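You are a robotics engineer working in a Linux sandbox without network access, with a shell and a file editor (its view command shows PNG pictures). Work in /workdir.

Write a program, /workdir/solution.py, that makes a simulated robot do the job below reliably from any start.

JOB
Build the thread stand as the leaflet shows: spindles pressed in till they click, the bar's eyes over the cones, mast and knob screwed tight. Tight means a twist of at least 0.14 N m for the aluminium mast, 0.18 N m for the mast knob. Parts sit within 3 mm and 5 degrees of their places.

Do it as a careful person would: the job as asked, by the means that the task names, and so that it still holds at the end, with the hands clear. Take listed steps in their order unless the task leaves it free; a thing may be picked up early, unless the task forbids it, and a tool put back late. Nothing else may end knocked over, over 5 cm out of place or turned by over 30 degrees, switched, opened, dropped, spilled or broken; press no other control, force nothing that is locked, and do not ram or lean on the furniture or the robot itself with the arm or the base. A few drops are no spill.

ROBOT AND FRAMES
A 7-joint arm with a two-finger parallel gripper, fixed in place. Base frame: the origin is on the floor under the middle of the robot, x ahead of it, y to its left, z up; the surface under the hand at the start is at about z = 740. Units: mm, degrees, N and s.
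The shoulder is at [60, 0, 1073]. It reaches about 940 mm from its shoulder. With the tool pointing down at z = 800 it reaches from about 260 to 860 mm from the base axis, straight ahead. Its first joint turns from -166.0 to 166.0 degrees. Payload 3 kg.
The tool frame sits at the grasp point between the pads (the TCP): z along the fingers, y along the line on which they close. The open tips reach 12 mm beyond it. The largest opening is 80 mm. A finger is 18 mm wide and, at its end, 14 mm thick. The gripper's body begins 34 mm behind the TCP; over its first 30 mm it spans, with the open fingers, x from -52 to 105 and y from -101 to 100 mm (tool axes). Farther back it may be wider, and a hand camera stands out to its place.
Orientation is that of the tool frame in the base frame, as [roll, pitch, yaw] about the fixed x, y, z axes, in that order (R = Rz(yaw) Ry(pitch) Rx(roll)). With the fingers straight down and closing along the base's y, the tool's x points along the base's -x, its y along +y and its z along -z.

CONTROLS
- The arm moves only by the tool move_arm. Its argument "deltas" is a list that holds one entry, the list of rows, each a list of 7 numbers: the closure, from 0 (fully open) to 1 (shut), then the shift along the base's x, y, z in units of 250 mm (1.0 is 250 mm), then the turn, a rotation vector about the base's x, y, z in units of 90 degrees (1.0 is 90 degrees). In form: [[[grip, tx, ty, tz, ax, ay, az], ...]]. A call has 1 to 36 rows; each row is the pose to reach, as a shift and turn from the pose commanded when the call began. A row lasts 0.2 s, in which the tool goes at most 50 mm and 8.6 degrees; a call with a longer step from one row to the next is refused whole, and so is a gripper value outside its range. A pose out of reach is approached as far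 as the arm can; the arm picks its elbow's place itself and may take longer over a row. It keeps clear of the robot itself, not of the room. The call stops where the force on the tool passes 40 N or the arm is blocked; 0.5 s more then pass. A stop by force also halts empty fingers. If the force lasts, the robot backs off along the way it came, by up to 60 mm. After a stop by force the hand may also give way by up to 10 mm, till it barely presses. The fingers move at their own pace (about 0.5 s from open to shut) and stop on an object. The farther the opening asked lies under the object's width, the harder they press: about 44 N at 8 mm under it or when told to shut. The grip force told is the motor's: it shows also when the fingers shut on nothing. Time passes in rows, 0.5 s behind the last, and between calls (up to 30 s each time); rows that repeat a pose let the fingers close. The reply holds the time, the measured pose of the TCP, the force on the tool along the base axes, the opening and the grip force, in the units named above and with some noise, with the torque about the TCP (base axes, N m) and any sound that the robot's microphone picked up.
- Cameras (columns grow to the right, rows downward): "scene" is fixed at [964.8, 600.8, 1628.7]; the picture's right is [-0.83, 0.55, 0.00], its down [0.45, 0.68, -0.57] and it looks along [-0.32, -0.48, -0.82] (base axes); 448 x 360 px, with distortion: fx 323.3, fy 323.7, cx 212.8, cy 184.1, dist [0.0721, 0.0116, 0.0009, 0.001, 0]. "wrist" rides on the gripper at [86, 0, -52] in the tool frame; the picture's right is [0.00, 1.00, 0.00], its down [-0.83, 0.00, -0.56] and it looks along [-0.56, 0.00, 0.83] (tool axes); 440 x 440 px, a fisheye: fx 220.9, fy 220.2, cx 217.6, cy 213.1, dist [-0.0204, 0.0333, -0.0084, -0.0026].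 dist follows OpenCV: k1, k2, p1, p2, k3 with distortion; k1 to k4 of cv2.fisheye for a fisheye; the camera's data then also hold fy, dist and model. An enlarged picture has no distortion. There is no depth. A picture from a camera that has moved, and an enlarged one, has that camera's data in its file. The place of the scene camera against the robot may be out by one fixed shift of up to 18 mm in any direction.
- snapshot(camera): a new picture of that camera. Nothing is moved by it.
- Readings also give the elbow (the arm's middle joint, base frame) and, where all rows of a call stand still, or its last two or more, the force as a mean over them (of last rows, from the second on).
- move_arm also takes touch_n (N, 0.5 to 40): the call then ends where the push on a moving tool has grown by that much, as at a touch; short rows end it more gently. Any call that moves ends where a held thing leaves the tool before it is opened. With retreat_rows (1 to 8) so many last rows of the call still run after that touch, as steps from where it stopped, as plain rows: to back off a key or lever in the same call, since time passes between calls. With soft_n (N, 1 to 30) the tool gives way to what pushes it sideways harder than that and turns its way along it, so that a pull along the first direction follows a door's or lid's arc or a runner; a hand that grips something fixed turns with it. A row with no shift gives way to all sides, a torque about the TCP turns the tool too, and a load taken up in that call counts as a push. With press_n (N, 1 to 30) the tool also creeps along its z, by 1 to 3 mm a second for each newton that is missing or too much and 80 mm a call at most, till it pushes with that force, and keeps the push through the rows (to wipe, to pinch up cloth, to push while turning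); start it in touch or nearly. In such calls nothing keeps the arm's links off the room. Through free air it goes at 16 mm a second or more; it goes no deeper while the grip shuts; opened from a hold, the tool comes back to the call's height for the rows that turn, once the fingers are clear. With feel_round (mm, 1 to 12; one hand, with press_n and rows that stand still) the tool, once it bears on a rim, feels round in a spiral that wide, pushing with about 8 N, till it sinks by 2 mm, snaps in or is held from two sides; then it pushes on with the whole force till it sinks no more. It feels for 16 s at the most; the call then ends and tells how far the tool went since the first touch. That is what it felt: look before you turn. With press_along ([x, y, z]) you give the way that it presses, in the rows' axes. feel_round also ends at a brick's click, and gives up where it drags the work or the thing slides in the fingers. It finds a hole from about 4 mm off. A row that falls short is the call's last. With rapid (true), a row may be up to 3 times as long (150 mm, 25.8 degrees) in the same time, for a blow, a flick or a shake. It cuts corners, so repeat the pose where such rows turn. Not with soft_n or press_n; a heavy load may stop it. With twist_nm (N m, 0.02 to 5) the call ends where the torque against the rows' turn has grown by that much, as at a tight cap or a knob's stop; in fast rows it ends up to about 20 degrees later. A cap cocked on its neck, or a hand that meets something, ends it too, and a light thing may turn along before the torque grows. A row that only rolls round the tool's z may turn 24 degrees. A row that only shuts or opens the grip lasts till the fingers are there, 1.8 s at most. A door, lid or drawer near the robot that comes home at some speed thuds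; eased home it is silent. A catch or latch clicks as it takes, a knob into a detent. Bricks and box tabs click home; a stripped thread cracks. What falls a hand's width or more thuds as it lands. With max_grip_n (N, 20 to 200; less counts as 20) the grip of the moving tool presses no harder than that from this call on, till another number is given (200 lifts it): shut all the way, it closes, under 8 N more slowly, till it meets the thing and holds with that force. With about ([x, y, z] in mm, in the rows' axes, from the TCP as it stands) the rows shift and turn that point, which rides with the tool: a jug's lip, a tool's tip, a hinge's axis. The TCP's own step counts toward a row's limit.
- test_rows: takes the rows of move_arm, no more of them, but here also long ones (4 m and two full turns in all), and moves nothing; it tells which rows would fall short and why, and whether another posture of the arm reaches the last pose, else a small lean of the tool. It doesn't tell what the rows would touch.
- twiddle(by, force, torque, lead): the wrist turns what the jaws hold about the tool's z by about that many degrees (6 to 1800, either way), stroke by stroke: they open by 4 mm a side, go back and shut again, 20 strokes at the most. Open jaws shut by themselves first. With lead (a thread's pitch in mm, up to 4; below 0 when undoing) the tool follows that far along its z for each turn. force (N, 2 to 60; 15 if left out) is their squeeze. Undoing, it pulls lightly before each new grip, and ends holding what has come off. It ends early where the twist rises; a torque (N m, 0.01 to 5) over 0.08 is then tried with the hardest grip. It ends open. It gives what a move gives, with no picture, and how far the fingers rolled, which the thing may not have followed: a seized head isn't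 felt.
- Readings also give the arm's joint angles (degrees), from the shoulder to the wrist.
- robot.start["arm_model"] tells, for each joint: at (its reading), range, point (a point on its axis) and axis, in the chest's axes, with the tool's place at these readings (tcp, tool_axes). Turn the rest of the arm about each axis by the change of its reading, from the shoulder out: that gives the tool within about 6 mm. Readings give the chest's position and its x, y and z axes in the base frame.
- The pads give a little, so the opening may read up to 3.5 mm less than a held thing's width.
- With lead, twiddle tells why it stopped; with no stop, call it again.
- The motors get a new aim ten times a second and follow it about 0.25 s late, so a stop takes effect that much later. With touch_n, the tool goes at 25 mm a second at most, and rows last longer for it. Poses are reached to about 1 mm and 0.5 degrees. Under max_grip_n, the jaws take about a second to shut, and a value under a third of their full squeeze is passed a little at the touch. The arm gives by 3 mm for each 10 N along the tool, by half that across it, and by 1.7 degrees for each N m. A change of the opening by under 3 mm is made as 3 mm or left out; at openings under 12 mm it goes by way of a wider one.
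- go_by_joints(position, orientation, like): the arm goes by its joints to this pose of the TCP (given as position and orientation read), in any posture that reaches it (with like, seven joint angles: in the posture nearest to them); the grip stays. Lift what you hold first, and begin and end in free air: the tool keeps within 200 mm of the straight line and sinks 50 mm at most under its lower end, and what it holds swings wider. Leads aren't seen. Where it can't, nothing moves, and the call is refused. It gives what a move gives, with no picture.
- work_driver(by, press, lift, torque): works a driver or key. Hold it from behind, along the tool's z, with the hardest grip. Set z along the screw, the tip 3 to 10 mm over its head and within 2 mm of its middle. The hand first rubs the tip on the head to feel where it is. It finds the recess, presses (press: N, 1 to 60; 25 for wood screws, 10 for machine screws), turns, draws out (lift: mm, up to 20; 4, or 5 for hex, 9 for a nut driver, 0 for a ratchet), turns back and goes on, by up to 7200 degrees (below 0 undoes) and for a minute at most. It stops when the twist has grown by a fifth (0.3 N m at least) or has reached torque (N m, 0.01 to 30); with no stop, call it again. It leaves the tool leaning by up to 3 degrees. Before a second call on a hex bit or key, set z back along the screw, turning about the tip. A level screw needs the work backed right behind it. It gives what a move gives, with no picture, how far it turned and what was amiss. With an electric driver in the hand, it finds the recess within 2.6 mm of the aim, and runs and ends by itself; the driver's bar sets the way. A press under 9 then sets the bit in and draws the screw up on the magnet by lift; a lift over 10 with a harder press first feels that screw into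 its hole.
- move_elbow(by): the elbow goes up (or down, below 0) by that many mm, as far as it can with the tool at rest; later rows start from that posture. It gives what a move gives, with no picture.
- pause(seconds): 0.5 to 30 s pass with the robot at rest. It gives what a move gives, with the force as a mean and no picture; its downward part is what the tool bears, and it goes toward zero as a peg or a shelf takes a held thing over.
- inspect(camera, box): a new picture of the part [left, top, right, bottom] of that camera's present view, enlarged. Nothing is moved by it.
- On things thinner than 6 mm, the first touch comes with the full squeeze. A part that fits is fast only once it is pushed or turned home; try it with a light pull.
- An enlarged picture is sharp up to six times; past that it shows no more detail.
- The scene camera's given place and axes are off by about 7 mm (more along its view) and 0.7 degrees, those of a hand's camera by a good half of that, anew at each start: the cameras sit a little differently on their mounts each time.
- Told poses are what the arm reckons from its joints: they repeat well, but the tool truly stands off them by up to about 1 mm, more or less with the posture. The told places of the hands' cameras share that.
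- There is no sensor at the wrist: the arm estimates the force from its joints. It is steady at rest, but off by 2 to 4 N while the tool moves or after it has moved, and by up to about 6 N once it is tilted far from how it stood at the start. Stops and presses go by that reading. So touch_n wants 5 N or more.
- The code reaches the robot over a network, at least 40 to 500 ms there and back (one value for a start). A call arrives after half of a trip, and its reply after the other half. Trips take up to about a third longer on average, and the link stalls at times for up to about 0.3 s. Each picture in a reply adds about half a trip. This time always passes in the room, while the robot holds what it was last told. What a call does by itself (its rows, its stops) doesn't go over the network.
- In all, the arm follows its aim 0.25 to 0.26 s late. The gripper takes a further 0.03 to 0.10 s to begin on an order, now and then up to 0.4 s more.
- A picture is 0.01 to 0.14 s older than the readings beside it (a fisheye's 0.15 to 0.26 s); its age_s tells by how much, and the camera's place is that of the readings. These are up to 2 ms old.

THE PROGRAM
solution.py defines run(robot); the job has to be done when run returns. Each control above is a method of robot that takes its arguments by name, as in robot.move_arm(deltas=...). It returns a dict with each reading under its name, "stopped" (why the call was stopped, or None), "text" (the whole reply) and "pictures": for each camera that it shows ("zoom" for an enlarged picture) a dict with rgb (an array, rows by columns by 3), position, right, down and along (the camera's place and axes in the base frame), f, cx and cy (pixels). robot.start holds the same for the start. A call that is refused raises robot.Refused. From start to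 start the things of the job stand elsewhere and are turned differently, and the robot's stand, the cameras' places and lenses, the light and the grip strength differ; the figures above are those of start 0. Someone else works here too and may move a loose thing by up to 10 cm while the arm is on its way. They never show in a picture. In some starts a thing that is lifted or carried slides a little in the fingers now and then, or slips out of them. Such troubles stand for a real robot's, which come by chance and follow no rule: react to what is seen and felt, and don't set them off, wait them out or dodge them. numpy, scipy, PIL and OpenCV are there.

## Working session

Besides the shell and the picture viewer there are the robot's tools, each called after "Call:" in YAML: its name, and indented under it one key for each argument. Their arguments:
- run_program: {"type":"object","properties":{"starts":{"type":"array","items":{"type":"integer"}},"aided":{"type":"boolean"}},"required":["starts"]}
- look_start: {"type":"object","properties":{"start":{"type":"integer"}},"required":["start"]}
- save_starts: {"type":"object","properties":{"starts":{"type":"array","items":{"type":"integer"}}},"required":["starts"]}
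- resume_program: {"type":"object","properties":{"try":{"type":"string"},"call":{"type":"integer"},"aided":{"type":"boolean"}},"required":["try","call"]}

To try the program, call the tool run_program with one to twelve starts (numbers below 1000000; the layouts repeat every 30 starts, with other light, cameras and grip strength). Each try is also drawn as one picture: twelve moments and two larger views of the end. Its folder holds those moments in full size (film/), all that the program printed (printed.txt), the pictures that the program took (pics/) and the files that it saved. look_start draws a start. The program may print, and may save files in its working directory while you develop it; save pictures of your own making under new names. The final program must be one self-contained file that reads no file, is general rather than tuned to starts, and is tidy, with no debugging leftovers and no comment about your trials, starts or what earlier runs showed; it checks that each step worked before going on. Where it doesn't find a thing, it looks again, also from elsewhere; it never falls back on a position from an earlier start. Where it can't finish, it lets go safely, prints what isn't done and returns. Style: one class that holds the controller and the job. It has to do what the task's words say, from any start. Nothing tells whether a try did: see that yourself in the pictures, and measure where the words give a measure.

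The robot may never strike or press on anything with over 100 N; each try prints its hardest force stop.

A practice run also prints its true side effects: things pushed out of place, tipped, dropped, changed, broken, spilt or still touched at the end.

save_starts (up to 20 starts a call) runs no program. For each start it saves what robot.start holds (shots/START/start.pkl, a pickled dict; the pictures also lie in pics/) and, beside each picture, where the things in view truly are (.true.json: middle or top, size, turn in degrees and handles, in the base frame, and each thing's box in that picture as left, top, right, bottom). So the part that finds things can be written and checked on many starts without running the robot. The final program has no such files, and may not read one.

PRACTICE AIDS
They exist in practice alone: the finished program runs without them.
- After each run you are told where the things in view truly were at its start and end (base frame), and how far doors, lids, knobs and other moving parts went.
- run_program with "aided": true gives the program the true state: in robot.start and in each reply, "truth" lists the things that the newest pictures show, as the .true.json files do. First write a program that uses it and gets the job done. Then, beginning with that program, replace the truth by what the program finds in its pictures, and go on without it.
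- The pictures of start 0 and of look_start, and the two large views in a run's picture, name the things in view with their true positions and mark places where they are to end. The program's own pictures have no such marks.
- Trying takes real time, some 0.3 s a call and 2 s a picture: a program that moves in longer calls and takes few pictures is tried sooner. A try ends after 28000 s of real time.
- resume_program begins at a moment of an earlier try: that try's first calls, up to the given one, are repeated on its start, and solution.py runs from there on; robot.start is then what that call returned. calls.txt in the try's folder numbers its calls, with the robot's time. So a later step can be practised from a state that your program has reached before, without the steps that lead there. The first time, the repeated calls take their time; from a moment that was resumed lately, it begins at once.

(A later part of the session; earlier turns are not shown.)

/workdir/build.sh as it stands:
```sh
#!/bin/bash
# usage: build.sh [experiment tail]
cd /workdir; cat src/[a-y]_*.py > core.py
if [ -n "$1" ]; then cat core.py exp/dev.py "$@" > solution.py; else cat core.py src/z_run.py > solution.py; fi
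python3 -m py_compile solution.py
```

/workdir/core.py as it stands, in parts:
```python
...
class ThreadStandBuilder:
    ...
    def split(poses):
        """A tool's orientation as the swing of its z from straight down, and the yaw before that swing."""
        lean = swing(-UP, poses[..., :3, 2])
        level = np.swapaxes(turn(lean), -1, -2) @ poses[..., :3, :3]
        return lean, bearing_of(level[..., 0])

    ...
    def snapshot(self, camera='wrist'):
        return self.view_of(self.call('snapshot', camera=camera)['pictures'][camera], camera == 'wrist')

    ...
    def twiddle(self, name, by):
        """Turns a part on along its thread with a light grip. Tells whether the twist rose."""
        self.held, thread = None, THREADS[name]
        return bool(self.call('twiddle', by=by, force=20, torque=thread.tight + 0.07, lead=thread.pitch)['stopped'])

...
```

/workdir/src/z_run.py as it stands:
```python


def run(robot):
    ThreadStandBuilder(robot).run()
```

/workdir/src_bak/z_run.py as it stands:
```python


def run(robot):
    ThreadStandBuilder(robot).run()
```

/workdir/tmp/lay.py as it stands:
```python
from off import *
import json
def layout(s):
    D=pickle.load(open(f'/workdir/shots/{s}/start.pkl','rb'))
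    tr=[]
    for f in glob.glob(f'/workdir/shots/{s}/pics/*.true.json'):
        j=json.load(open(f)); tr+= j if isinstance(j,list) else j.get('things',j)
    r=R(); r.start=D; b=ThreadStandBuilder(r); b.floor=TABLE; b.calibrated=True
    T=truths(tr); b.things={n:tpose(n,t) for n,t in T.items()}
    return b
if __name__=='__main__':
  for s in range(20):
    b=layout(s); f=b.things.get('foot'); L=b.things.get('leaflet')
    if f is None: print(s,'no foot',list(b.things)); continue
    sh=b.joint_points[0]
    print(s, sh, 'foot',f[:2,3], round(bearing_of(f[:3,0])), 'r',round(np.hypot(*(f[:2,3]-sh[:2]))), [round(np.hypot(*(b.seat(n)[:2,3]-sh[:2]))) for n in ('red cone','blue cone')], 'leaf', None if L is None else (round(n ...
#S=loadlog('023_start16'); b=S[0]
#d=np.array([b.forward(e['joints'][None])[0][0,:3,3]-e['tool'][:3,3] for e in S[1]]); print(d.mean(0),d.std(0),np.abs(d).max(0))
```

```bash
cd /workdir; sed -n 236,290p runs/045_start77/full.txt | cut -c1-230
```

```text
  #292 move_arm {'touch_n': 10} p[629.3, 213.6, 821.8] d[0.1 0.  1.4] F[2.1, 3.3, 6.1] T[0.16, 0.11, -0.07] w10.4 g42.4 q[ 38  61  -1  74 -52 103 -37]
  #293 move_arm  p[629.1, 213.8, 842.8] d[-0.1  0.2 -0.3] F[1.6, 3.9, 1.3] T[0.02, 0.04, -0.06] w10.4 g42.6 q[ 39  58  -1  75 -53 104 -37]
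Setback: the second spindle does not go into its place.
  #294 move_arm {'touch_n': 20} p[628.9, 213.0, 893.1] d[-0.3 -0.6  0. ] F[2.1, 5.4, -0.5] T[-0.13, 0.06, -0.24] w10.0 g41.1 q[ 39  52  -2  79 -53 105 -40]
[955s cpu 286] MOUNT second spindle
  #295 move_arm  p[628.9, 213.3, 861.9] d[-0.3 -0.3 -0.2] F[2.1, 5.2, 1.9] T[0.21, 0.08, -0.02] w10.0 g41.9 q[ 39  56  -2  77 -53 104 -38]
  #296 inspect
[958s cpu 286] refine foot True [0.6] at [635.21 145.9  757.5 ] tilt 0.0 yaw 96.1 err [-0.79  0.9   0.5 ] true yaw 96.0
  #297 inspect
  #298 inspect
       seen 0.29 1 141 [-2.83  0.22  0.33] [-0.04 -0.48 -0.15]
[958s cpu 287] check_hold second spindle shift [-0.  0.  0.] turn [-0. -0. -0.] score 0.25 at [628.49 202.94 847.28] tilt 0.2 yaw -88.6 err [-0.51 -0.06 -2.72] true yaw -139.0
[958s cpu 287] lower second spindle [629.44 213.9  824.44] (array([-75.39,  -1.5 ,   0.  ]), np.float64(-88.8830457370809)) foot at [635.21 145.9  757.5 ] tilt 0.0 yaw 96.1 err [-0.79  0.9   0.5 ] true yaw 96.0
  #299 move_arm  p[629.3, 213.5, 842.8] d[-0.1 -0.4 -0.3] F[1.6, 3.7, 1.2] T[0.05, 0.17, -0.06] w10.0 g41.6 q[ 39  59  -2  75 -52 104 -37]
  #300 move_arm {'touch_n': 10} p[629.4, 214.0, 821.7] d[-0.   0.1  1.3] F[1.6, 2.4, 5.0] T[0.14, 0.11, 0.02] w10.0 g42.1 q[ 39  62  -2  73 -52 103 -37]
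  #301 move_arm  p[629.3, 213.6, 843.0] d[-0.1 -0.3 -0.1] F[2.6, 2.1, 1.5] T[0.12, 0.12, -0.2] w10.0 g42.2 q[ 39  58  -2  75 -52 104 -37]
Setback: the second spindle does not go into its place.
  #302 move_arm {'touch_n': 20} p[629.2, 213.5, 893.5] d[-0.2 -0.3  0.4] F[1.2, 2.1, 0.0] T[0.0, 0.1, -0.03] w10.0 g41.9 q[ 39  52  -2  78 -52 105 -40]
[971s cpu 287] MOUNT second spindle
  #303 move_arm  p[655.4, 181.8, 895.8] d[-0.4  0.2  0.5] F[0.0, 2.8, 2.1] T[-0.21, -0.03, 0.21] w10.4 g42.0 q[ 20  41   4  83 -22  85 -29]
  #304 inspect
[975s cpu 288] refine foot True [0.63] at [635.24 144.99 757.5 ] tilt 0.0 yaw 96.3 err [-0.76 -0.01  0.5 ] true yaw 96.0
  #305 move_arm  p[605.4, 114.6, 895.0] d[ 0.5 -0.1  0.2] F[3.0, 1.8, 1.8] T[-0.16, 0.3, 0.06] w10.4 g41.2 q[  4  16   8 125  -4  38 -30]
  #306 inspect
[979s cpu 288] refine foot True [0.63, 0.59] at [635.15 144.91 757.5 ] tilt 0.0 yaw 96.3 err [-0.85 -0.09  0.5 ] true yaw 96.0
  #307 move_arm  p[620.6, 179.0, 873.9] d[-0.1  0.8  0.2] F[0.9, 1.0, -0.8] T[-0.24, 0.04, 0.05] w10.4 g42.0 q[ 28  36   1 100 -43  77 -22]
  #308 move_arm  p[629.4, 213.4, 862.3] d[0.2 0.5 0.2] F[0.4, 4.2, 2.1] T[0.06, 0.06, 0.08] w10.4 g42.3 q[ 39  56  -2  77 -52 104 -38]
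  #309 inspect
[986s cpu 289] refine foot True [0.59] at [635.11 145.43 757.5 ] tilt 0.0 yaw 96.2 err [-0.89  0.43  0.5 ] true yaw 96.0
  #310 inspect
  #311 inspect
       seen 0.32 1 141 [-2.07  0.38  0.43] [-0.01 -0.   -0.02]
[986s cpu 290] check_hold second spindle shift [-0.  0.  0.] turn [-0. -0. -0.] score 0.35 at [629.07 203.09 847.64] tilt 0.3 yaw -88.7 err [-0.93  1.09 -2.36] true yaw -139.0
[986s cpu 290] lower second spindle [629.27 213.43 824.44] (array([-75.39,  -1.57,   0.  ]), np.float64(-88.82836496389422)) foot at [635.11 145.43 757.5 ] tilt 0.0 yaw 96.2 err [-0.89  0.43  0.5 ] true yaw 96.0
  #312 move_arm  p[629.6, 213.4, 843.3] d[ 0.3 -0.   0.2] F[0.7, 5.1, 3.2] T[0.23, 0.13, 0.07] w10.4 g41.6 q[ 39  58  -2  76 -52 103 -37]
  #313 move_arm {'touch_n': 10} p[629.3, 213.4, 832.2] d[0. 0. 0.] F[0.0, 5.5, 2.6] T[0.04, 0.03, 0.18] w10.4 g41.9 q[ 39  60  -2  75 -52 103 -37] stopped in row 10: the force on the tool changed by as much as was asked; the comma
  #314 move_arm {'press_n': 14, 'feel_round': 4, 'press_along': [0, 0, -1]} p[629.2, 213.3, 820.8] d[0. 0. 0.] F[-0.47, 5.06, 10.17] T[0.23, 0.01, -0.01] w10.4 g41.8 q[ 39  62  -2  73 -52 103 -37] the tool went since the first tou
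  #315 move_arm  p[629.2, 213.3, 820.8] d[0. 0. 0.] F[1.4, 4.6, 3.33] T[0.16, 0.1, 0.04] w26.4 g0.1 q[ 39  62  -2  73 -52 103 -37]
  #316 move_arm  p[629.1, 213.4, 869.9] d[-0.1  0.1 -0.9] F[1.8, 3.4, 1.6] T[0.06, -0.05, -0.19] w26.4 g0.1 q[ 40  56  -2  77 -52 104 -39]
RESULT second spindle
[1001s cpu 290] END 477 MB
```

```bash
cd /workdir; ./build.sh; python3 -m pyflakes solution.py 2>&1 | head; python3 - <<'E'
import ast,re
s=open('/workdir/solution.py').read()
t=ast.parse(s)
names=[n.name for n in ast.walk(t) if isinstance(n,ast.FunctionDef)]
names+=[x.id for n in t.body if isinstance(n,ast.Assign) for tg in n.targets for x in ast.walk(tg) if isinstance(x,ast.Name)]
print('unused:',[n for n in names if len(re.findall(r'\b%s\b'%n,s))<2])
print('classes:',[n.name for n in t.body if isinstance(n,ast.ClassDef)], len(s.splitlines()), max(map(len,s.splitlines())))
print([w for w in ('open(','pickle','truth','start0','TODO','debug') if w in s])
E
cp solution.py tmp/solution_046.py; rm -rf src_bak; cp -r src src_bak
```

```text
python3.13: No module named pyflakes
unused: ['__init__']
classes: ['Setback', 'ThreadStandBuilder'] 1945 129
[]
```

Call:
run_program:
  starts: [20,21,22,23]

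```text
start 20: the program ran to its end; ended at 956 s after 291 calls; force stops 0; side effects: none; picture: runs/046_start20/film.png
truly, at the start (base frame, mm): oblong iron foot middle [629.0, -59.0, 757.0], turned -59.0 degrees; cone holder middle [692.0, -387.0, 764.0], turned 107.0 degrees; red thread cone middle [572.0, -311.0, 800.0], turned -45.0 degrees; cone holder middle [681.0, -287.0, 764.0], turned 154.0 degrees; blue thread cone middle [507.0, -227.0, 782.0], turned -149.0 degrees; thread guide bar middle [702.0, 149.0, 760.0], turned 79.0 degrees; wooden spindle middle [605.0, 122.0, 800.0], turned 79.0 degrees; wooden spindle middle [617.0, 181.0, 800.0], turned 79.0 degrees; aluminium mast middle [630.0, 252.0, 844.0], turned 79.0 degrees; mast knob middle [617.0, 302.0, 753.0], turned -156.0 degrees; thread stand leaflet middle [394.0, -38.0, 873.0], turned 87.0 degrees; mast board middle [663.0, 182.0, 754.0], turned 79.0 degrees
truly, at the end (base frame, mm): oblong iron foot middle [629.0, -59.0, 757.0], turned -59.0 degrees; cone holder middle [659.0, -109.0, 786.0], turned 99.0 degrees; red thread cone middle [600.0, -10.0, 825.0], turned 26.0 degrees; cone holder middle [599.0, -9.0, 786.0], turned -124.0 degrees; blue thread cone middle [658.0, -109.0, 825.0], turned 82.0 degrees; thread guide bar middle [629.0, -58.0, 941.0], turned 121.0 degrees; aluminium mast middle [629.0, -59.0, 858.0], turned 48.0 degrees; mast knob middle [629.0, -59.0, 953.0], turned 91.0 degrees; thread stand leaflet middle [394.0, -38.0, 873.0], turned 87.0 degrees; mast board middle [663.0, 182.0, 754.0], turned 79.0 degrees; cone board middle [652.0, -300.0, 744.0], turned 88.0 degrees
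The thread stand is built.

start 21: the program ran to its end; ended at 873 s after 306 calls; force stops 0; side effects: none; picture: runs/046_start21/film.png
truly, at the start (base frame, mm): oblong iron foot middle [427.0, 565.0, 757.0], turned 32.0 degrees; cone holder middle [725.0, 370.0, 764.0], turned 168.0 degrees; red thread cone middle [752.0, 192.0, 773.0], turned 46.0 degrees; cone holder middle [534.0, 334.0, 761.0], turned -41.0 degrees; blue thread cone middle [567.0, 244.0, 792.0], turned -161.0 degrees; thread guide bar middle [354.0, 730.0, 760.0], turned 134.0 degrees; wooden spindle middle [321.0, 635.0, 800.0], turned 134.0 degrees; wooden spindle middle [279.0, 678.0, 800.0], turned 134.0 degrees; aluminium mast middle [229.0, 730.0, 844.0], turned 134.0 degrees; mast knob middle [212.0, 613.0, 748.0], turned -148.0 degrees; thread stand leaflet middle [248.0, 347.0, 873.0], turned 137.0 degrees; mast board middle [305.0, 716.0, 754.0], turned 134.0 degrees
truly, at the end (base frame, mm): oblong iron foot middle [427.0, 565.0, 757.0], turned 32.0 degrees; cone holder middle [476.0, 595.0, 786.0], turned 149.0 degrees; red thread cone middle [378.0, 535.0, 825.0], turned 12.0 degrees; cone holder middle [377.0, 535.0, 786.0], turned 139.0 degrees; blue thread cone middle [476.0, 595.0, 825.0], turned -174.0 degrees; thread guide bar middle [427.0, 564.0, 941.0], turned -148.0 degrees; wooden spindle middle [378.0, 534.0, 809.0], turned 126.0 degrees; aluminium mast middle [427.0, 565.0, 858.0], turned 117.0 degrees; mast knob middle [427.0, 565.0, 953.0], turned -169.0 degrees; thread stand leaflet middle [248.0, 347.0, 873.0], turned 137.0 degrees; mast board middle [305.0, 716.0, 754.0], turned 134.0 degrees
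The thread stand is built.

start 22: the program ran to its end; ended at 866 s after 323 calls; force stops 0; side effects: none; picture: runs/046_start22/film.png
truly, at the start (base frame, mm): oblong iron foot middle [534.0, 441.0, 757.0], turned -133.0 degrees; cone holder middle [761.0, 305.0, 764.0], turned -13.0 degrees; red thread cone middle [804.0, 229.0, 800.0], turned -47.0 degrees; cone holder middle [710.0, 111.0, 756.0], turned -11.0 degrees; blue thread cone middle [667.0, 222.0, 800.0], turned 113.0 degrees; thread guide bar middle [393.0, 685.0, 760.0], turned 134.0 degrees; wooden spindle middle [360.0, 590.0, 800.0], turned 134.0 degrees; wooden spindle middle [318.0, 633.0, 800.0], turned 134.0 degrees; aluminium mast middle [268.0, 685.0, 844.0], turned 134.0 degrees; mast knob middle [202.0, 629.0, 748.0], turned 17.0 degrees; thread stand leaflet middle [336.0, 293.0, 873.0], turned 130.0 degrees
truly, at the end (base frame, mm): oblong iron foot middle [534.0, 441.0, 757.0], turned -133.0 degrees; cone holder middle [494.0, 399.0, 786.0], turned 118.0 degrees; red thread cone middle [574.0, 482.0, 825.0], turned -66.0 degrees; cone holder middle [574.0, 483.0, 786.0], turned 43.0 degrees; blue thread cone middle [495.0, 399.0, 825.0], turned -121.0 degrees; thread guide bar middle [534.0, 441.0, 941.0], turned 47.0 degrees; wooden spindle middle [494.0, 399.0, 809.0], turned -155.0 degrees; aluminium mast middle [534.0, 441.0, 858.0], turned 103.0 degrees; mast knob middle [534.0, 441.0, 953.0], turned -20.0 degrees; thread stand leaflet middle [336.0, 293.0, 873.0], turned 130.0 degrees
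The thread stand is built.

start 23: the program ran to its end; ended at 971 s after 357 calls; force stops 0; side effects: none; picture: runs/046_start23/film.png
truly, at the start (base frame, mm): oblong iron foot middle [522.0, 575.0, 757.0], turned 84.0 degrees; cone holder middle [734.0, 315.0, 761.0], turned -145.0 degrees; red thread cone middle [680.0, 159.0, 766.0], turned -161.0 degrees; cone holder middle [625.0, 434.0, 764.0], turned 135.0 degrees; blue thread cone middle [530.0, 373.0, 800.0], turned -46.0 degrees; thread guide bar middle [307.0, 763.0, 760.0], turned 153.0 degrees; wooden spindle middle [307.0, 662.0, 800.0], turned 153.0 degrees; wooden spindle middle [253.0, 689.0, 800.0], turned 153.0 degrees; aluminium mast middle [189.0, 722.0, 844.0], turned 153.0 degrees; mast knob middle [242.0, 750.0, 756.0], turned -28.0 degrees; thread stand leaflet middle [370.0, 261.0, 873.0], turned 130.0 degrees
truly, at the end (base frame, mm): oblong iron foot middle [522.0, 575.0, 757.0], turned 84.0 degrees; cone holder middle [516.0, 518.0, 786.0], turned 133.0 degrees; red thread cone middle [516.0, 518.0, 825.0], turned 3.0 degrees; cone holder middle [527.0, 632.0, 786.0], turned -111.0 degrees; blue thread cone middle [527.0, 632.0, 825.0], turned 0.0 degrees; thread guide bar middle [521.0, 575.0, 941.0], turned 84.0 degrees; wooden spindle middle [516.0, 517.0, 809.0], turned 129.0 degrees; wooden spindle middle [528.0, 633.0, 809.0], turned 134.0 degrees; aluminium mast middle [522.0, 575.0, 858.0], turned 124.0 degrees; mast knob middle [522.0, 575.0, 953.0], turned -56.0 degrees; thread stand leaflet middle [370.0, 261.0, 873.0], turned 130.0 degrees; cone board middle [628.0, 368.0, 744.0], turned 135.0 degrees
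The thread stand is built.
```

```bash
cd /workdir; cmp solution.py tmp/solution_046.py && echo same; for s in 20 21 22 23; do echo "== $s"; cat runs/046_start$s/printed.txt; ls runs/046_start$s/film | tail -3; done
```

```text
same
== 20
The thread stand is built.
09_596s.png
10_768s.png
11_956s.png
== 21
The thread stand is built.
09_519s.png
10_689s.png
11_873s.png
== 22
The thread stand is built.
09_563s.png
10_725s.png
11_866s.png
== 23
The thread stand is built.
09_615s.png
10_820s.png
11_971s.png
```

View /workdir/runs/046_start23/film.png

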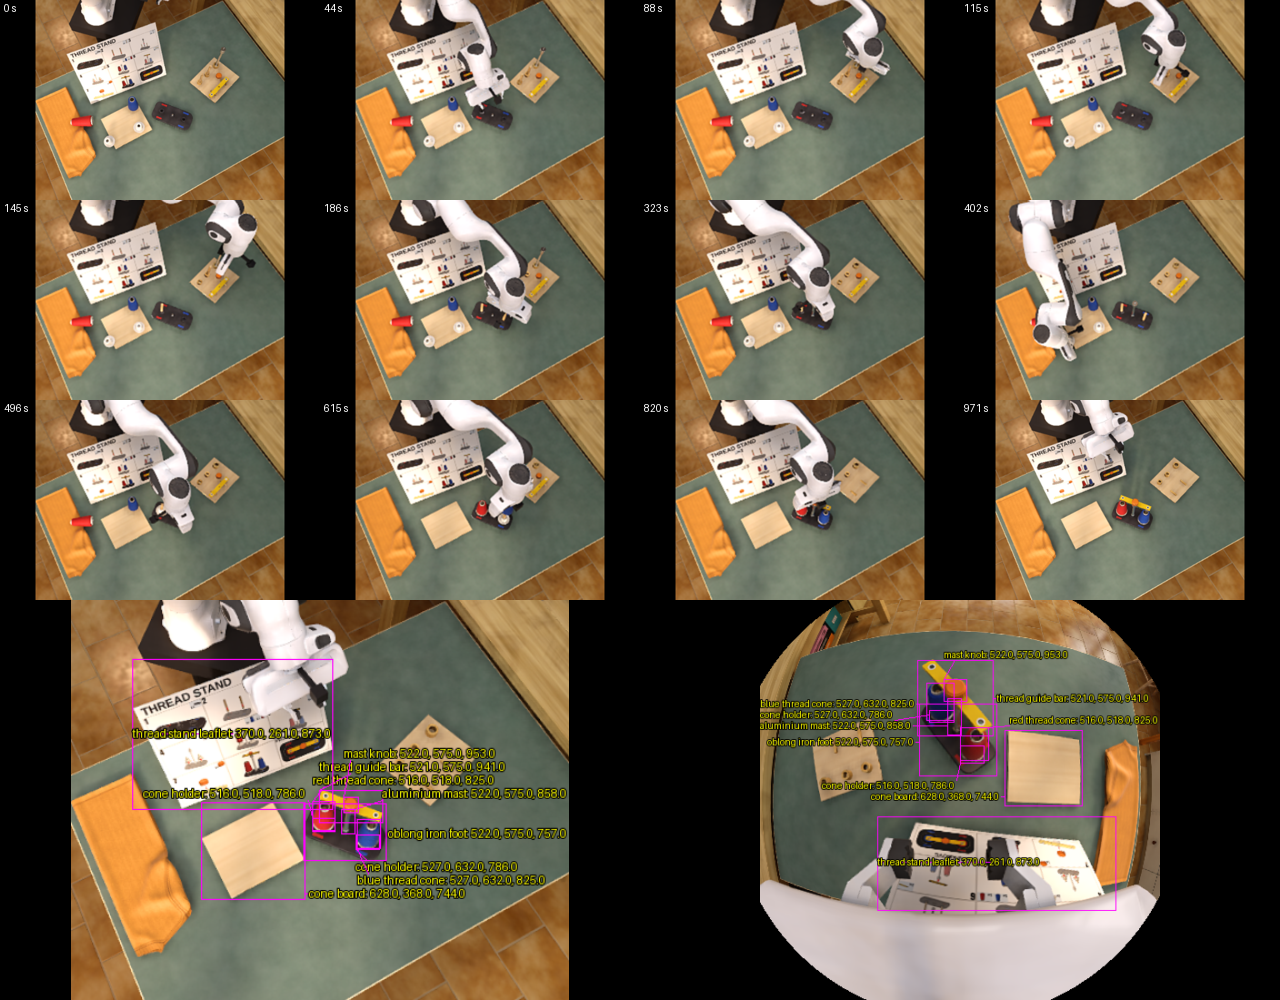

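Call:
run_program:
  starts: [24,25,26,27,28,29]

```text
start 24: the program ran to its end; ended at 933 s after 322 calls; force stops 0; side effects: none; picture: runs/047_start24/film.png
truly, at the start (base frame, mm): oblong iron foot middle [541.0, 441.0, 757.0], turned 57.0 degrees; cone holder middle [715.0, 187.0, 764.0], turned 11.0 degrees; red thread cone middle [806.0, 20.0, 768.0], turned 42.0 degrees; cone holder middle [741.0, 297.0, 764.0], turned -158.0 degrees; blue thread cone middle [624.0, 224.0, 792.0], turned 53.0 degrees; thread guide bar middle [458.0, 627.0, 760.0], turned 132.0 degrees; wooden spindle middle [420.0, 534.0, 800.0], turned 132.0 degrees; wooden spindle middle [381.0, 579.0, 800.0], turned 132.0 degrees; aluminium mast middle [333.0, 632.0, 844.0], turned 132.0 degrees; mast knob middle [301.0, 533.0, 748.0], turned 169.0 degrees; thread stand leaflet middle [451.0, 167.0, 873.0], turned 134.0 degrees
truly, at the end (base frame, mm): oblong iron foot middle [541.0, 440.0, 757.0], turned 57.0 degrees; cone holder middle [510.0, 392.0, 786.0], turned -148.0 degrees; red thread cone middle [510.0, 391.0, 825.0], turned 76.0 degrees; cone holder middle [573.0, 489.0, 786.0], turned 164.0 degrees; blue thread cone middle [574.0, 489.0, 825.0], turned 74.0 degrees; thread guide bar middle [542.0, 440.0, 941.0], turned 58.0 degrees; wooden spindle middle [509.0, 392.0, 809.0], turned 122.0 degrees; wooden spindle middle [573.0, 489.0, 809.0], turned 116.0 degrees; aluminium mast middle [541.0, 440.0, 858.0], turned 107.0 degrees; mast knob middle [541.0, 440.0, 953.0], turned 141.0 degrees; thread stand leaflet middle [451.0, 167.0, 873.0], turned 134.0 degrees; mast board middle [408.0, 616.0, 754.0], turned 132.0 degrees
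The thread stand is built.

start 25: the program ran to its end; ended at 1170 s after 391 calls; force stops 0; side effects: none; picture: runs/047_start25/film.png
truly, at the start (base frame, mm): oblong iron foot middle [449.0, 602.0, 757.0], turned -49.0 degrees; cone holder middle [554.0, 373.0, 764.0], turned 128.0 degrees; red thread cone middle [408.0, 426.0, 762.0], turned -115.0 degrees; cone holder middle [546.0, 274.0, 756.0], turned 138.0 degrees; blue thread cone middle [572.0, 483.0, 800.0], turned 69.0 degrees; thread guide bar middle [313.0, 762.0, 760.0], turned 132.0 degrees; wooden spindle middle [277.0, 668.0, 800.0], turned 132.0 degrees; wooden spindle middle [236.0, 712.0, 800.0], turned 132.0 degrees; aluminium mast middle [188.0, 766.0, 844.0], turned 132.0 degrees; mast knob middle [100.0, 718.0, 748.0], turned -27.0 degrees; orange t-shirt middle [707.0, 149.0, 746.0], its own corners (two of the hem, then the upper outer ends) [[490.0, 43.0, 742.0], [495.0, 41.0, 756.0], [781.0, 218.0, 749.0], [801.0, 213.0, 748.0]], the middle of its top edge [910.0, 234.0, 749.0], 47% lying open
truly, at the end (base frame, mm): oblong iron foot middle [449.0, 602.0, 757.0], turned -49.0 degrees; cone holder middle [487.0, 559.0, 786.0], turned -36.0 degrees; red thread cone middle [412.0, 646.0, 825.0], turned -177.0 degrees; cone holder middle [412.0, 646.0, 786.0], turned -107.0 degrees; blue thread cone middle [488.0, 559.0, 825.0], turned 14.0 degrees; thread guide bar middle [449.0, 603.0, 941.0], turned 130.0 degrees; wooden spindle middle [411.0, 646.0, 809.0], turned 123.0 degrees; wooden spindle middle [487.0, 558.0, 809.0], turned 103.0 degrees; aluminium mast middle [449.0, 602.0, 858.0], turned 111.0 degrees; mast knob middle [449.0,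 602.0, 953.0], turned -65.0 degrees; thread stand leaflet middle [216.0, 421.0, 873.0], turned 138.0 degrees; cone board middle [619.0, 392.0, 744.0], turned 135.0 degrees
Setback: the second holder has been moved.
Setback: stopped on the way: stopped in row 20: the held thing left the tool; the commanded pose is now the measured one.
Setback: the red cone has slipped out.
The thread stand is built.

start 26: the program ran to its end; ended at 719 s after 251 calls; force stops 0; side effects: none; picture: runs/047_start26/film.png
truly, at the start (base frame, mm): oblong iron foot middle [619.0, 514.0, 757.0], turned 25.0 degrees; cone holder middle [886.0, 222.0, 764.0], turned -12.0 degrees; red thread cone middle [753.0, 198.0, 800.0], turned 70.0 degrees; cone holder middle [810.0, 346.0, 764.0], turned 122.0 degrees; blue thread cone middle [609.0, 308.0, 762.0], turned 106.0 degrees; thread guide bar middle [482.0, 633.0, 760.0], turned 105.0 degrees; wooden spindle middle [407.0, 566.0, 800.0], turned 105.0 degrees; wooden spindle middle [391.0, 624.0, 800.0], turned 105.0 degrees; aluminium mast middle [373.0, 694.0, 844.0], turned 105.0 degrees; mast knob middle [338.0, 639.0, 753.0], turned 128.0 degrees; thread stand leaflet middle [404.0, 289.0, 873.0], turned 141.0 degrees
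truly, at the end (base frame, mm): oblong iron foot middle [619.0, 514.0, 757.0], turned 25.0 degrees; cone holder middle [567.0, 490.0, 786.0], turned 28.0 degrees; red thread cone middle [749.0, 124.0, 792.0], turned 64.0 degrees; cone holder middle [810.0, 346.0, 764.0], turned 122.0 degrees; blue thread cone middle [674.0, 374.0, 792.0], turned 151.0 degrees; thread guide bar middle [482.0, 633.0, 760.0], turned 105.0 degrees; wooden spindle middle [567.0, 490.0, 809.0], turned 100.0 degrees; wooden spindle middle [672.0, 539.0, 809.0], turned 89.0 degrees; aluminium mast middle [619.0, 514.0, 858.0], turned 80.0 degrees; mast knob middle [338.0, 639.0, 753.0], turned 128.0 degrees; thread stand leaflet middle [404.0, 289.0, 873.0], turned 141.0 degrees; mast board middle [432.0, 646.0, 754.0], turned 105.0 degrees
Setback: the place of the second holder is out of reach.
Setback: the place of the second holder is out of reach.
Setback: the place of the second holder is out of reach.
Setback: the place of the second holder is out of reach.
Setback: the place of the second holder is out of reach.
Setback: the place of the second holder is out of reach.
Setback: the place of the second holder is out of reach.
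Setback: the place of the second holder is out of reach.
Not done: second holder, red cone, blue cone, bar, knob.

start 27: the program ran to its end; ended at 847 s after 305 calls; force stops 0; side effects: none; picture: runs/047_start27/film.png
truly, at the start (base frame, mm): oblong iron foot middle [577.0, 401.0, 757.0], turned -56.0 degrees; cone holder middle [684.0, 140.0, 756.0], turned 159.0 degrees; red thread cone middle [805.0, 221.0, 800.0], turned -145.0 degrees; cone holder middle [758.0, 317.0, 764.0], turned 135.0 degrees; blue thread cone middle [694.0, 253.0, 800.0], turned 135.0 degrees; thread guide bar middle [419.0, 618.0, 760.0], turned 133.0 degrees; wooden spindle middle [385.0, 523.0, 800.0], turned 133.0 degrees; wooden spindle middle [344.0, 567.0, 800.0], turned 133.0 degrees; aluminium mast middle [294.0, 619.0, 844.0], turned 133.0 degrees; mast knob middle [429.0, 479.0, 748.0], turned -107.0 degrees; mast board middle [369.0, 605.0, 754.0], turned 133.0 degrees
truly, at the end (base frame, mm): oblong iron foot middle [577.0, 400.0, 757.0], turned -56.0 degrees; cone holder middle [544.0, 449.0, 786.0], turned -116.0 degrees; red thread cone middle [544.0, 449.0, 825.0], turned -56.0 degrees; cone holder middle [609.0, 353.0, 786.0], turned 14.0 degrees; blue thread cone middle [610.0, 353.0, 825.0], turned 64.0 degrees; thread guide bar middle [577.0, 400.0, 941.0], turned 125.0 degrees; wooden spindle middle [545.0, 448.0, 809.0], turned 115.0 degrees; wooden spindle middle [609.0, 352.0, 809.0], turned 106.0 degrees; aluminium mast middle [577.0, 400.0, 858.0], turned 106.0 degrees; mast knob middle [577.0, 400.0, 953.0], turned -122.0 degrees; thread stand leaflet middle [412.0, 190.0, 873.0], turned 133.0 degrees
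The thread stand is built.

start 28: the program ran to its end; ended at 1001 s after 356 calls; force stops 0; side effects: none; picture: runs/047_start28/film.png
truly, at the start (base frame, mm): oblong iron foot middle [561.0, 431.0, 757.0], turned 85.0 degrees; cone holder middle [817.0, 266.0, 764.0], turned -54.0 degrees; red thread cone middle [624.0, 190.0, 792.0], turned 36.0 degrees; cone holder middle [737.0, 216.0, 764.0], turned 66.0 degrees; blue thread cone middle [659.0, 288.0, 800.0], turned 135.0 degrees; thread guide bar middle [418.0, 626.0, 760.0], turned 128.0 degrees; wooden spindle middle [374.0, 535.0, 800.0], turned 128.0 degrees; wooden spindle middle [337.0, 582.0, 800.0], turned 128.0 degrees; aluminium mast middle [293.0, 639.0, 844.0], turned 128.0 degrees; mast knob middle [311.0, 755.0, 748.0], turned 123.0 degrees; thread stand leaflet middle [344.0, 302.0, 873.0], turned 130.0 degrees; mast board middle [367.0, 618.0, 754.0], turned 128.0 degrees
truly, at the end (base frame, mm): oblong iron foot middle [561.0, 431.0, 757.0], turned 85.0 degrees; cone holder middle [567.0, 488.0, 786.0], turned -80.0 degrees; red thread cone middle [556.0, 374.0, 825.0], turned -120.0 degrees; cone holder middle [556.0, 373.0, 786.0], turned 26.0 degrees; blue thread cone middle [566.0, 489.0, 825.0], turned 135.0 degrees; thread guide bar middle [561.0, 430.0, 941.0], turned 85.0 degrees; wooden spindle middle [556.0, 373.0, 809.0], turned 107.0 degrees; wooden spindle middle [566.0, 488.0, 809.0], turned 122.0 degrees; aluminium mast middle [561.0, 431.0, 858.0], turned 100.0 degrees; mast knob middle [561.0, 431.0, 953.0], turned 92.0 degrees; thread stand leaflet middle [344.0, 302.0, 873.0], turned 130.0 degrees; cone board middle [725.0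, 286.0, 744.0], turned 135.0 degrees; mast board middle [367.0, 618.0, 754.0], turned 128.0 degrees
The thread stand is built.

start 29: the program ran to its end; ended at 909 s after 315 calls; force stops 0; side effects: none; picture: runs/047_start29/film.png
truly, at the start (base frame, mm): oblong iron foot middle [474.0, -550.0, 757.0], turned 127.0 degrees; cone holder middle [190.0, -781.0, 764.0], turned 86.0 degrees; red thread cone middle [124.0, -667.0, 800.0], turned -52.0 degrees; cone holder middle [344.0, -669.0, 764.0], turned -15.0 degrees; blue thread cone middle [218.0, -657.0, 800.0], turned -148.0 degrees; thread guide bar middle [606.0, -358.0, 760.0], turned 51.0 degrees; wooden spindle middle [508.0, -335.0, 800.0], turned 51.0 degrees; wooden spindle middle [546.0, -289.0, 800.0], turned 51.0 degrees; aluminium mast middle [591.0, -233.0, 844.0], turned 51.0 degrees; mast knob middle [485.0, -291.0, 754.0], turned 100.0 degrees; thread stand leaflet middle [315.0, -264.0, 873.0], turned 46.0 degrees; mast board middle [587.0, -310.0, 754.0], turned 51.0 degrees
truly, at the end (base frame, mm): oblong iron foot middle [474.0, -550.0, 757.0], turned 127.0 degrees; cone holder middle [439.0, -503.0, 786.0], turned -133.0 degrees; red thread cone middle [508.0, -597.0, 825.0], turned -81.0 degrees; cone holder middle [508.0, -597.0, 786.0], turned -14.0 degrees; blue thread cone middle [438.0, -503.0, 825.0], turned -16.0 degrees; thread guide bar middle [474.0, -550.0, 941.0], turned -108.0 degrees; wooden spindle middle [508.0, -597.0, 809.0], turned 36.0 degrees; wooden spindle middle [439.0, -504.0, 809.0], turned 32.0 degrees; aluminium mast middle [474.0, -550.0, 858.0], turned 23.0 degrees; mast knob middle [474.0, -550.0, 953.0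], turned -106.0 degrees; thread stand leaflet middle [314.0, -263.0, 873.0], turned 46.0 degrees; mast board middle [587.0, -310.0, 754.0], turned 51.0 degrees; cone board middle [236.0, -680.0, 744.0], turned 37.0 degrees
Not done: bar.
```

```bash
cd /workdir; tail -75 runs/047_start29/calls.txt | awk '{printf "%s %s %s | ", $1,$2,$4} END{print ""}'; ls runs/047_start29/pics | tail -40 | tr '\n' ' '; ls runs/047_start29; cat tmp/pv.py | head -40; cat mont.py
```

```text
241 612.5 move_arm | 242 612.6 inspect | 243 617.3 move_arm | 244 617.4 inspect | 245 621.4 move_arm | 246 621.6 inspect | 247 626.6 move_arm | 248 626.7 inspect | 249 630.7 move_arm | 250 631.6 move_elbow | 251 634.1 move_arm | 252 635.5 move_elbow | 253 635.6 inspect | 254 639.1 move_arm | 255 641.8 move_arm | 256 643.0 move_arm | 257 645.8 move_arm | 258 649.5 move_arm | 259 653.0 move_arm | 260 656.5 move_arm | 261 656.7 inspect | 262 656.9 inspect | 263 659.5 move_arm | 264 659.6 inspect | 265 663.5 move_arm | 266 663.6 inspect | 267 664.2 inspect | 268 666.8 move_arm | 269 669.0 move_arm | 270 670.1 move_arm | 271 672.5 move_arm | 272 673.7 move_arm | 273 678.1 move_arm | 274 679.4 go_by_joints | 275 681.3 move_arm | 276 683.8 move_arm | 277 685.0 move_arm | 278 713.8 twiddle | 279 743.5 twiddle | 280 772.9 twiddle | 281 774.0 move_arm | 282 776.4 move_arm | 283 778.8 move_arm | 284 778.9 inspect | 285 782.9 move_arm | 286 786.2 move_arm | 287 786.3 inspect | 288 788.2 move_arm | 289 790.9 move_arm | 290 792.3 go_by_joints | 291 794.1 move_arm | 292 796.8 move_arm | 293 798.0 move_arm | 294 869.1 twiddle | 295 870.1 move_arm | 296 871.4 move_arm | 297 872.5 move_arm | 298 873.8 move_arm | 299 875.0 move_arm | 300 876.1 move_arm | 301 877.4 move_arm | 302 879.8 move_arm | 303 882.0 move_arm | 304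 882.1 inspect | 305 887.3 move_arm | 306 887.5 inspect | 307 890.7 move_arm | 308 890.8 inspect | 309 894.9 move_arm | 310 895.1 inspect | 311 896.8 move_elbow | 312 900.7 move_arm | 313 904.6 move_arm | 314 908.2 move_arm | 315 908.4 inspect | 
271_zoom.json 271_zoom.png 272_zoom.json 272_zoom.png 273_zoom.json 273_zoom.png 279_zoom.json 279_zoom.png 281_zoom.json 281_zoom.png 283_zoom.json 283_zoom.png 285_zoom.json 285_zoom.png 291_zoom.json 291_zoom.png 299_zoom.json 299_zoom.png 300_zoom.json 300_zoom.png 302_zoom.json 302_zoom.png 304_zoom.json 304_zoom.png 305_zoom.json 305_zoom.png 325_zoom.json 325_zoom.png 328_zoom.json 328_zoom.png 346_zoom.json 346_zoom.png 348_zoom.json 348_zoom.png 350_zoom.json 350_zoom.png 352_zoom.json 352_zoom.png 357_zoom.json 357_zoom.png calls.txt
film
film.png
pics
printed.txt
solution.py
from lay import *
import json
def view(run,i):
    p=f'/workdir/runs/{run}/pics/{i:03d}_zoom'
    j=json.load(open(p+'.json')); j['rgb']=np.array(Image.open(p+'.png').convert('RGB'))
    return j
def mk(b,j):
    v=b.view_of(j,False); return v
if __name__=='__main__':
  b=layout(6); foot=pose((509,565,740),yawed(57.)); b.things={'foot':foot}
  for n in SEATS: b.things[n]=b.seat(n)
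  ims=[]
  for ids in ((414,),(418,),(443,),(446,),(468,),(471,)):
    vs=[mk(b,view('041_start96',i)) for i in ids]
    b.things['bar']=b.seat('bar')
    w=b.climb('bar',b.seat('bar')[None],vs,np.array([3,3,0,0,0,4.]),blur=2.5)[0]
    w=b.fit('bar',w,vs,np.array([3,3,0,0,0,4.]))
    print(ids,w[:3,3],bearing_of(w[:3,0]),b.score('bar',w[None],vs))
    ims.append(draw(b,vs[0],[('bar',w)],1))
  Image.fromarray(np.vstack([np.hstack(ims[:3]),np.hstack(ims[3:])])).save('a.png')
import sys
from PIL import Image
def mont(files,out,cols=2,scale=1):
    ims=[Image.open(f).convert('RGB') for f in files]
    w=max(i.width for i in ims);h=max(i.height for i in ims)
    w=int(w*scale);h=int(h*scale)
    rows=(len(ims)+cols-1)//cols
    M=Image.new('RGB',(w*cols,h*rows))
    for k,i in enumerate(ims):
        M.paste(i.resize((int(i.width*scale),int(i.height*scale)),Image.LANCZOS),((k%cols)*w,(k//cols)*h))
    M.save(out)
if __name__=='__main__':
    mont(sys.argv[4:],sys.argv[1],int(sys.argv[2]),float(sys.argv[3]))
```

View /workdir/runs/047_start29/film.png

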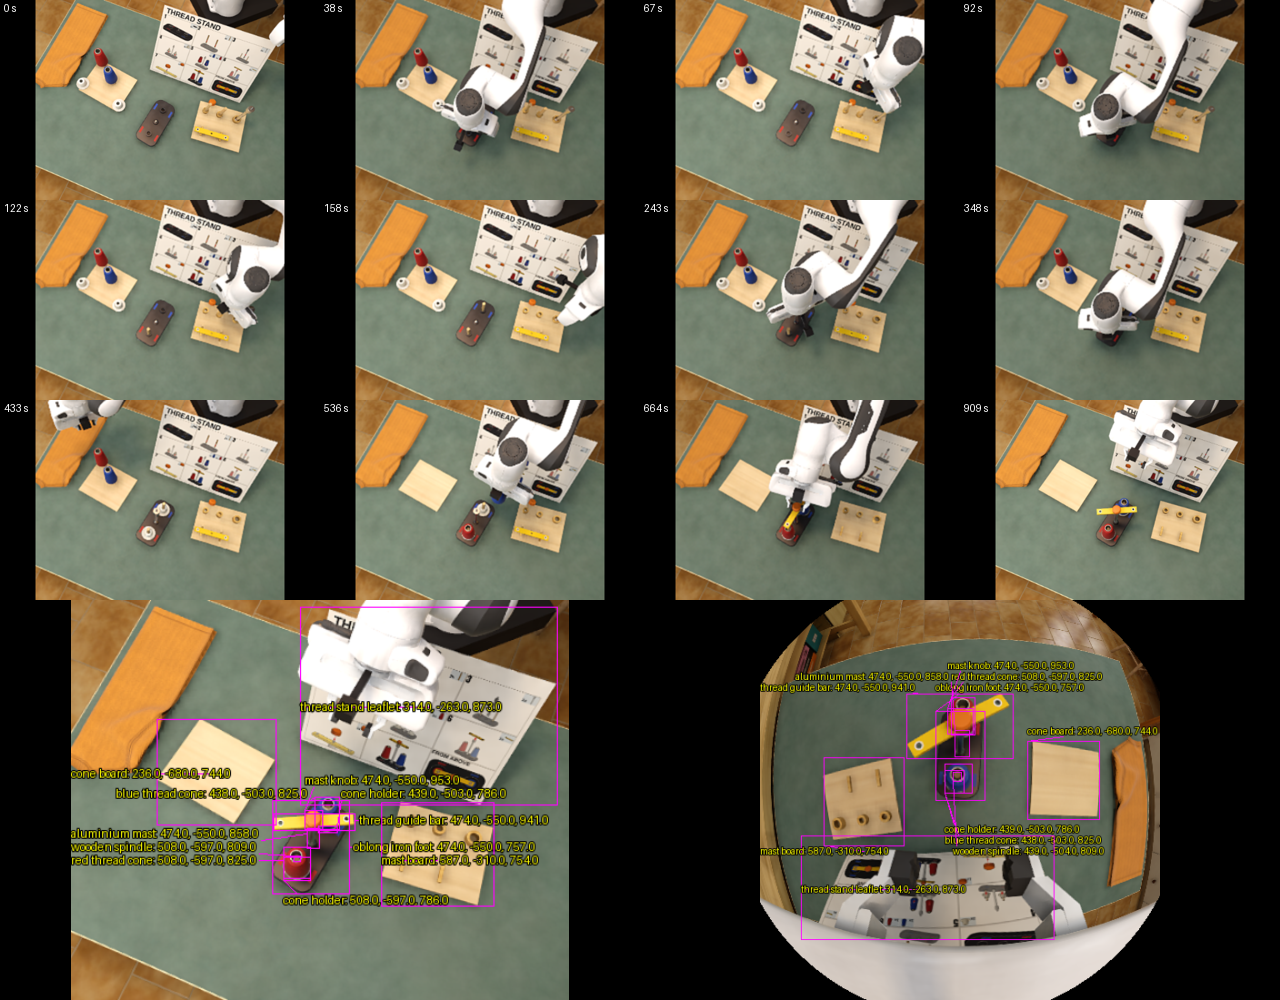

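```bash
cd /workdir; P=runs/047_start29/pics; python3 mont.py tmp/a.png 4 0.75 $P/{299,304,305,325,328,346,348,350}_zoom.png; for r in 046_start20 046_start21 046_start22 046_start23 047_start24 047_start25 047_start27 047_start28 047_start29; do echo -n "$r: "; awk '{if($4=="twiddle")printf "%.0f ", $2-p; p=$2}END{print ""}' runs/$r/calls.txt; done
```

```text
046_start20: 62 44 49 41 49 33 
046_start21: 62 46 50 42 50 34 
046_start22: 60 45 40 50 50 26 
046_start23: 61 44 40 48 49 25 
047_start24: 62 43 41 49 41 26 
047_start25: 62 46 48 41 50 26 
047_start27: 63 46 41 51 42 26 
047_start28: 60 43 41 48 42 34 
047_start29: 63 52 29 30 29 71 
```

View /workdir/tmp/a.png

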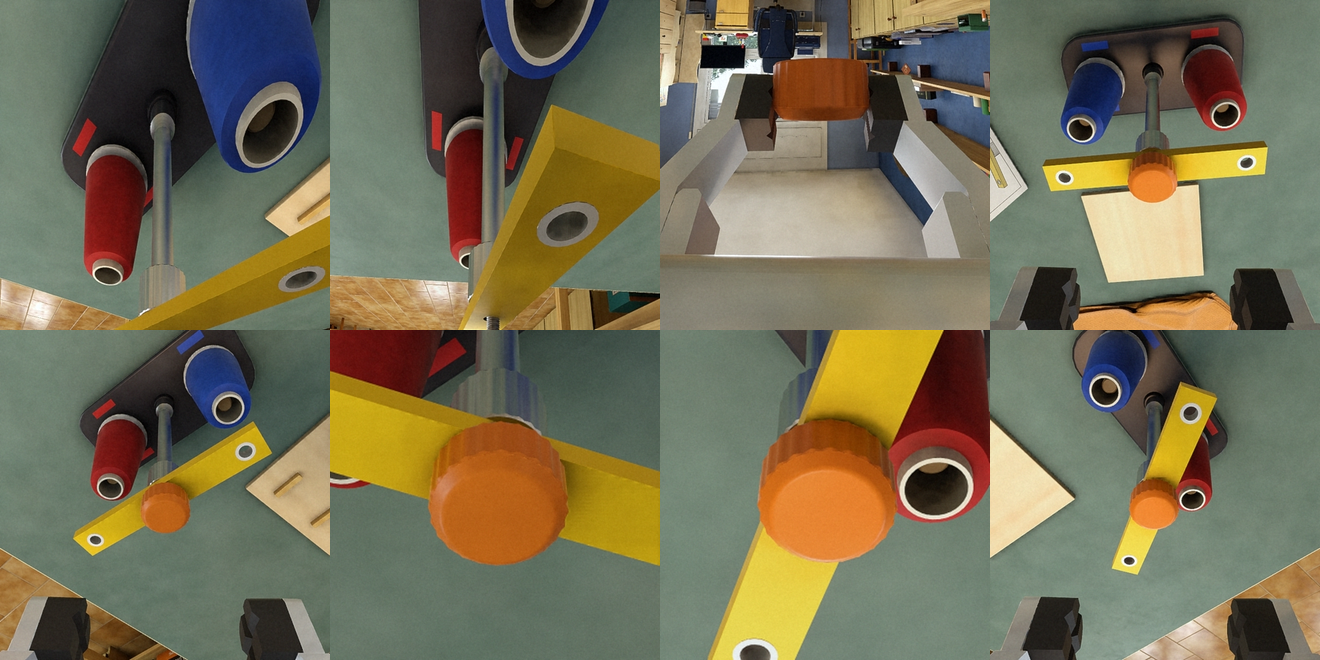

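```bash
cd /workdir; cat > solution.py <<'E'
def yaws(robot):
    return {t['name'].split()[-1]: (t['centre'][2], t['yaw']) for t in robot.snapshot(camera='scene')['truth'] if t['name'] in ('aluminium mast', 'mast knob', 'thread guide bar')}
def run(robot):
    print(robot.start['position'], robot.start['orientation'], yaws(robot))
    for i in range(7):
        r = robot.twiddle(by=240, force=20, torque=0.25, lead=1.0)
        print(r['position'], r['force'], [l for l in r['text'].splitlines() if 'roll' in l], r['stopped'], yaws(robot))
        if r['stopped']: break
E
grep -h "twiddle" runs/044_start77/full.txt | cut -c1-60,150-420
```

```text
  #642 twiddle {'by': 636.0, 'force': 20, 'torque': 0.25, 'l5.2 g0.2 q[ 12  15   2 116   0  50 -26] fingers rolled: 636.0 strokes: 5
  #643 twiddle {'by': 636.0, 'force': 20, 'torque': 0.25, 'l5.2 g0.1 q[ 18  15  -4 116   3  49  68] fingers rolled: 636.0 strokes: 5
  #644 twiddle {'by': 636.0, 'force': 20, 'torque': 0.25, 'l.2 g0.0 q[  6  15   8 116   0  48 -14] fingers rolled: 636.0 strokes: 5
  #657 twiddle {'by': 1800, 'force': 20, 'torque': 0.25, 'le.6 g0.1 q[ 20  15  -6 116   2  49  32] fingers rolled: 341.0 strokes: 4 stopped: the twist at the wrist rose to the torque asked for
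```

Call:
resume_program:
  try: "047_start29"
  call: 293
  aided: true

```text
start 29: the program ran to its end; ended at 891 s after 9 calls; force stops 0; side effects: none; picture: runs/048_start29/film.png
truly, at the start (base frame, mm): oblong iron foot middle [474.0, -550.0, 757.0], turned 127.0 degrees; cone holder middle [190.0, -781.0, 764.0], turned 86.0 degrees; red thread cone middle [124.0, -667.0, 800.0], turned -52.0 degrees; cone holder middle [344.0, -669.0, 764.0], turned -15.0 degrees; blue thread cone middle [218.0, -657.0, 800.0], turned -148.0 degrees; thread guide bar middle [606.0, -358.0, 760.0], turned 51.0 degrees; wooden spindle middle [508.0, -335.0, 800.0], turned 51.0 degrees; wooden spindle middle [546.0, -289.0, 800.0], turned 51.0 degrees; aluminium mast middle [591.0, -233.0, 844.0], turned 51.0 degrees; mast knob middle [485.0, -291.0, 754.0], turned 100.0 degrees; thread stand leaflet middle [315.0, -264.0, 873.0], turned 46.0 degrees; mast board middle [587.0, -310.0, 754.0], turned 51.0 degrees
truly, at the end (base frame, mm): oblong iron foot middle [474.0, -550.0, 757.0], turned 127.0 degrees; cone holder middle [439.0, -503.0, 786.0], turned -133.0 degrees; red thread cone middle [508.0, -597.0, 825.0], turned -81.0 degrees; cone holder middle [508.0, -597.0, 786.0], turned -14.0 degrees; blue thread cone middle [438.0, -503.0, 825.0], turned -16.0 degrees; thread guide bar middle [474.0, -551.0, 941.0], turned 124.0 degrees; wooden spindle middle [508.0, -597.0, 809.0], turned 36.0 degrees; wooden spindle middle [439.0, -504.0, 809.0], turned 32.0 degrees; aluminium mast middle [474.0, -550.0, 858.0], turned 22.0 degrees; mast knob middle [474.0, -550.0, 953.0], turned -101.0 degrees; mast board middle [587.0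, -310.0, 754.0], turned 51.0 degrees; cone board middle [236.0, -680.0, 744.0], turned 37.0 degrees; thread stand leaflet middle [314.0, -263.0, 873.0], turned 46.0 degrees
[473.5, -551.5, 961.2] [180.0, -0.1, 146.1] {'bar': (941.0, 126.0), 'mast': (858.0, 24.0), 'knob': (956.0, 84.0)}
[473.1, -550.3, 960.6] [0.4, -0.4, 0.2] ['fingers rolled: 240.0'] None {'bar': (941.0, 126.0), 'mast': (858.0, 24.0), 'knob': (955.0, -156.0)}
[473.2, -551.0, 960.1] [-1.4, -0.9, 0.0] ['fingers rolled: 240.0'] None {'bar': (941.0, 126.0), 'mast': (858.0, 24.0), 'knob': (954.0, -35.0)}
[472.5, -551.0, 959.8] [-0.5, -1.0, 0.5] ['fingers rolled: 240.0'] None {'bar': (941.0, 126.0), 'mast': (858.0, 24.0), 'knob': (954.0, 85.0)}
[473.0, -551.1, 958.6] [1.0, 0.9, 0.4] ['fingers rolled: 168.0'] the twist at the wrist rose to the torque asked for {'bar': (941.0, 124.0), 'mast': (858.0, 22.0), 'knob': (953.0, -101.0)}
```

```bash
cd /workdir; cat > solution.py <<'E'
def yaws(robot):
    return {t['name'].split()[-1]: (t['centre'][2], t['yaw']) for t in robot.snapshot(camera='scene')['truth'] if t['name'] in ('aluminium mast', 'mast knob', 'thread guide bar')}
def run(robot):
    print(robot.start['position'], robot.start['orientation'], robot.start['joint angles'])
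    r = robot.twiddle(by=1800, force=20, torque=0.25, lead=1.0)
    print(r['text'], yaws(robot))
E
```

```text
(no output)
```

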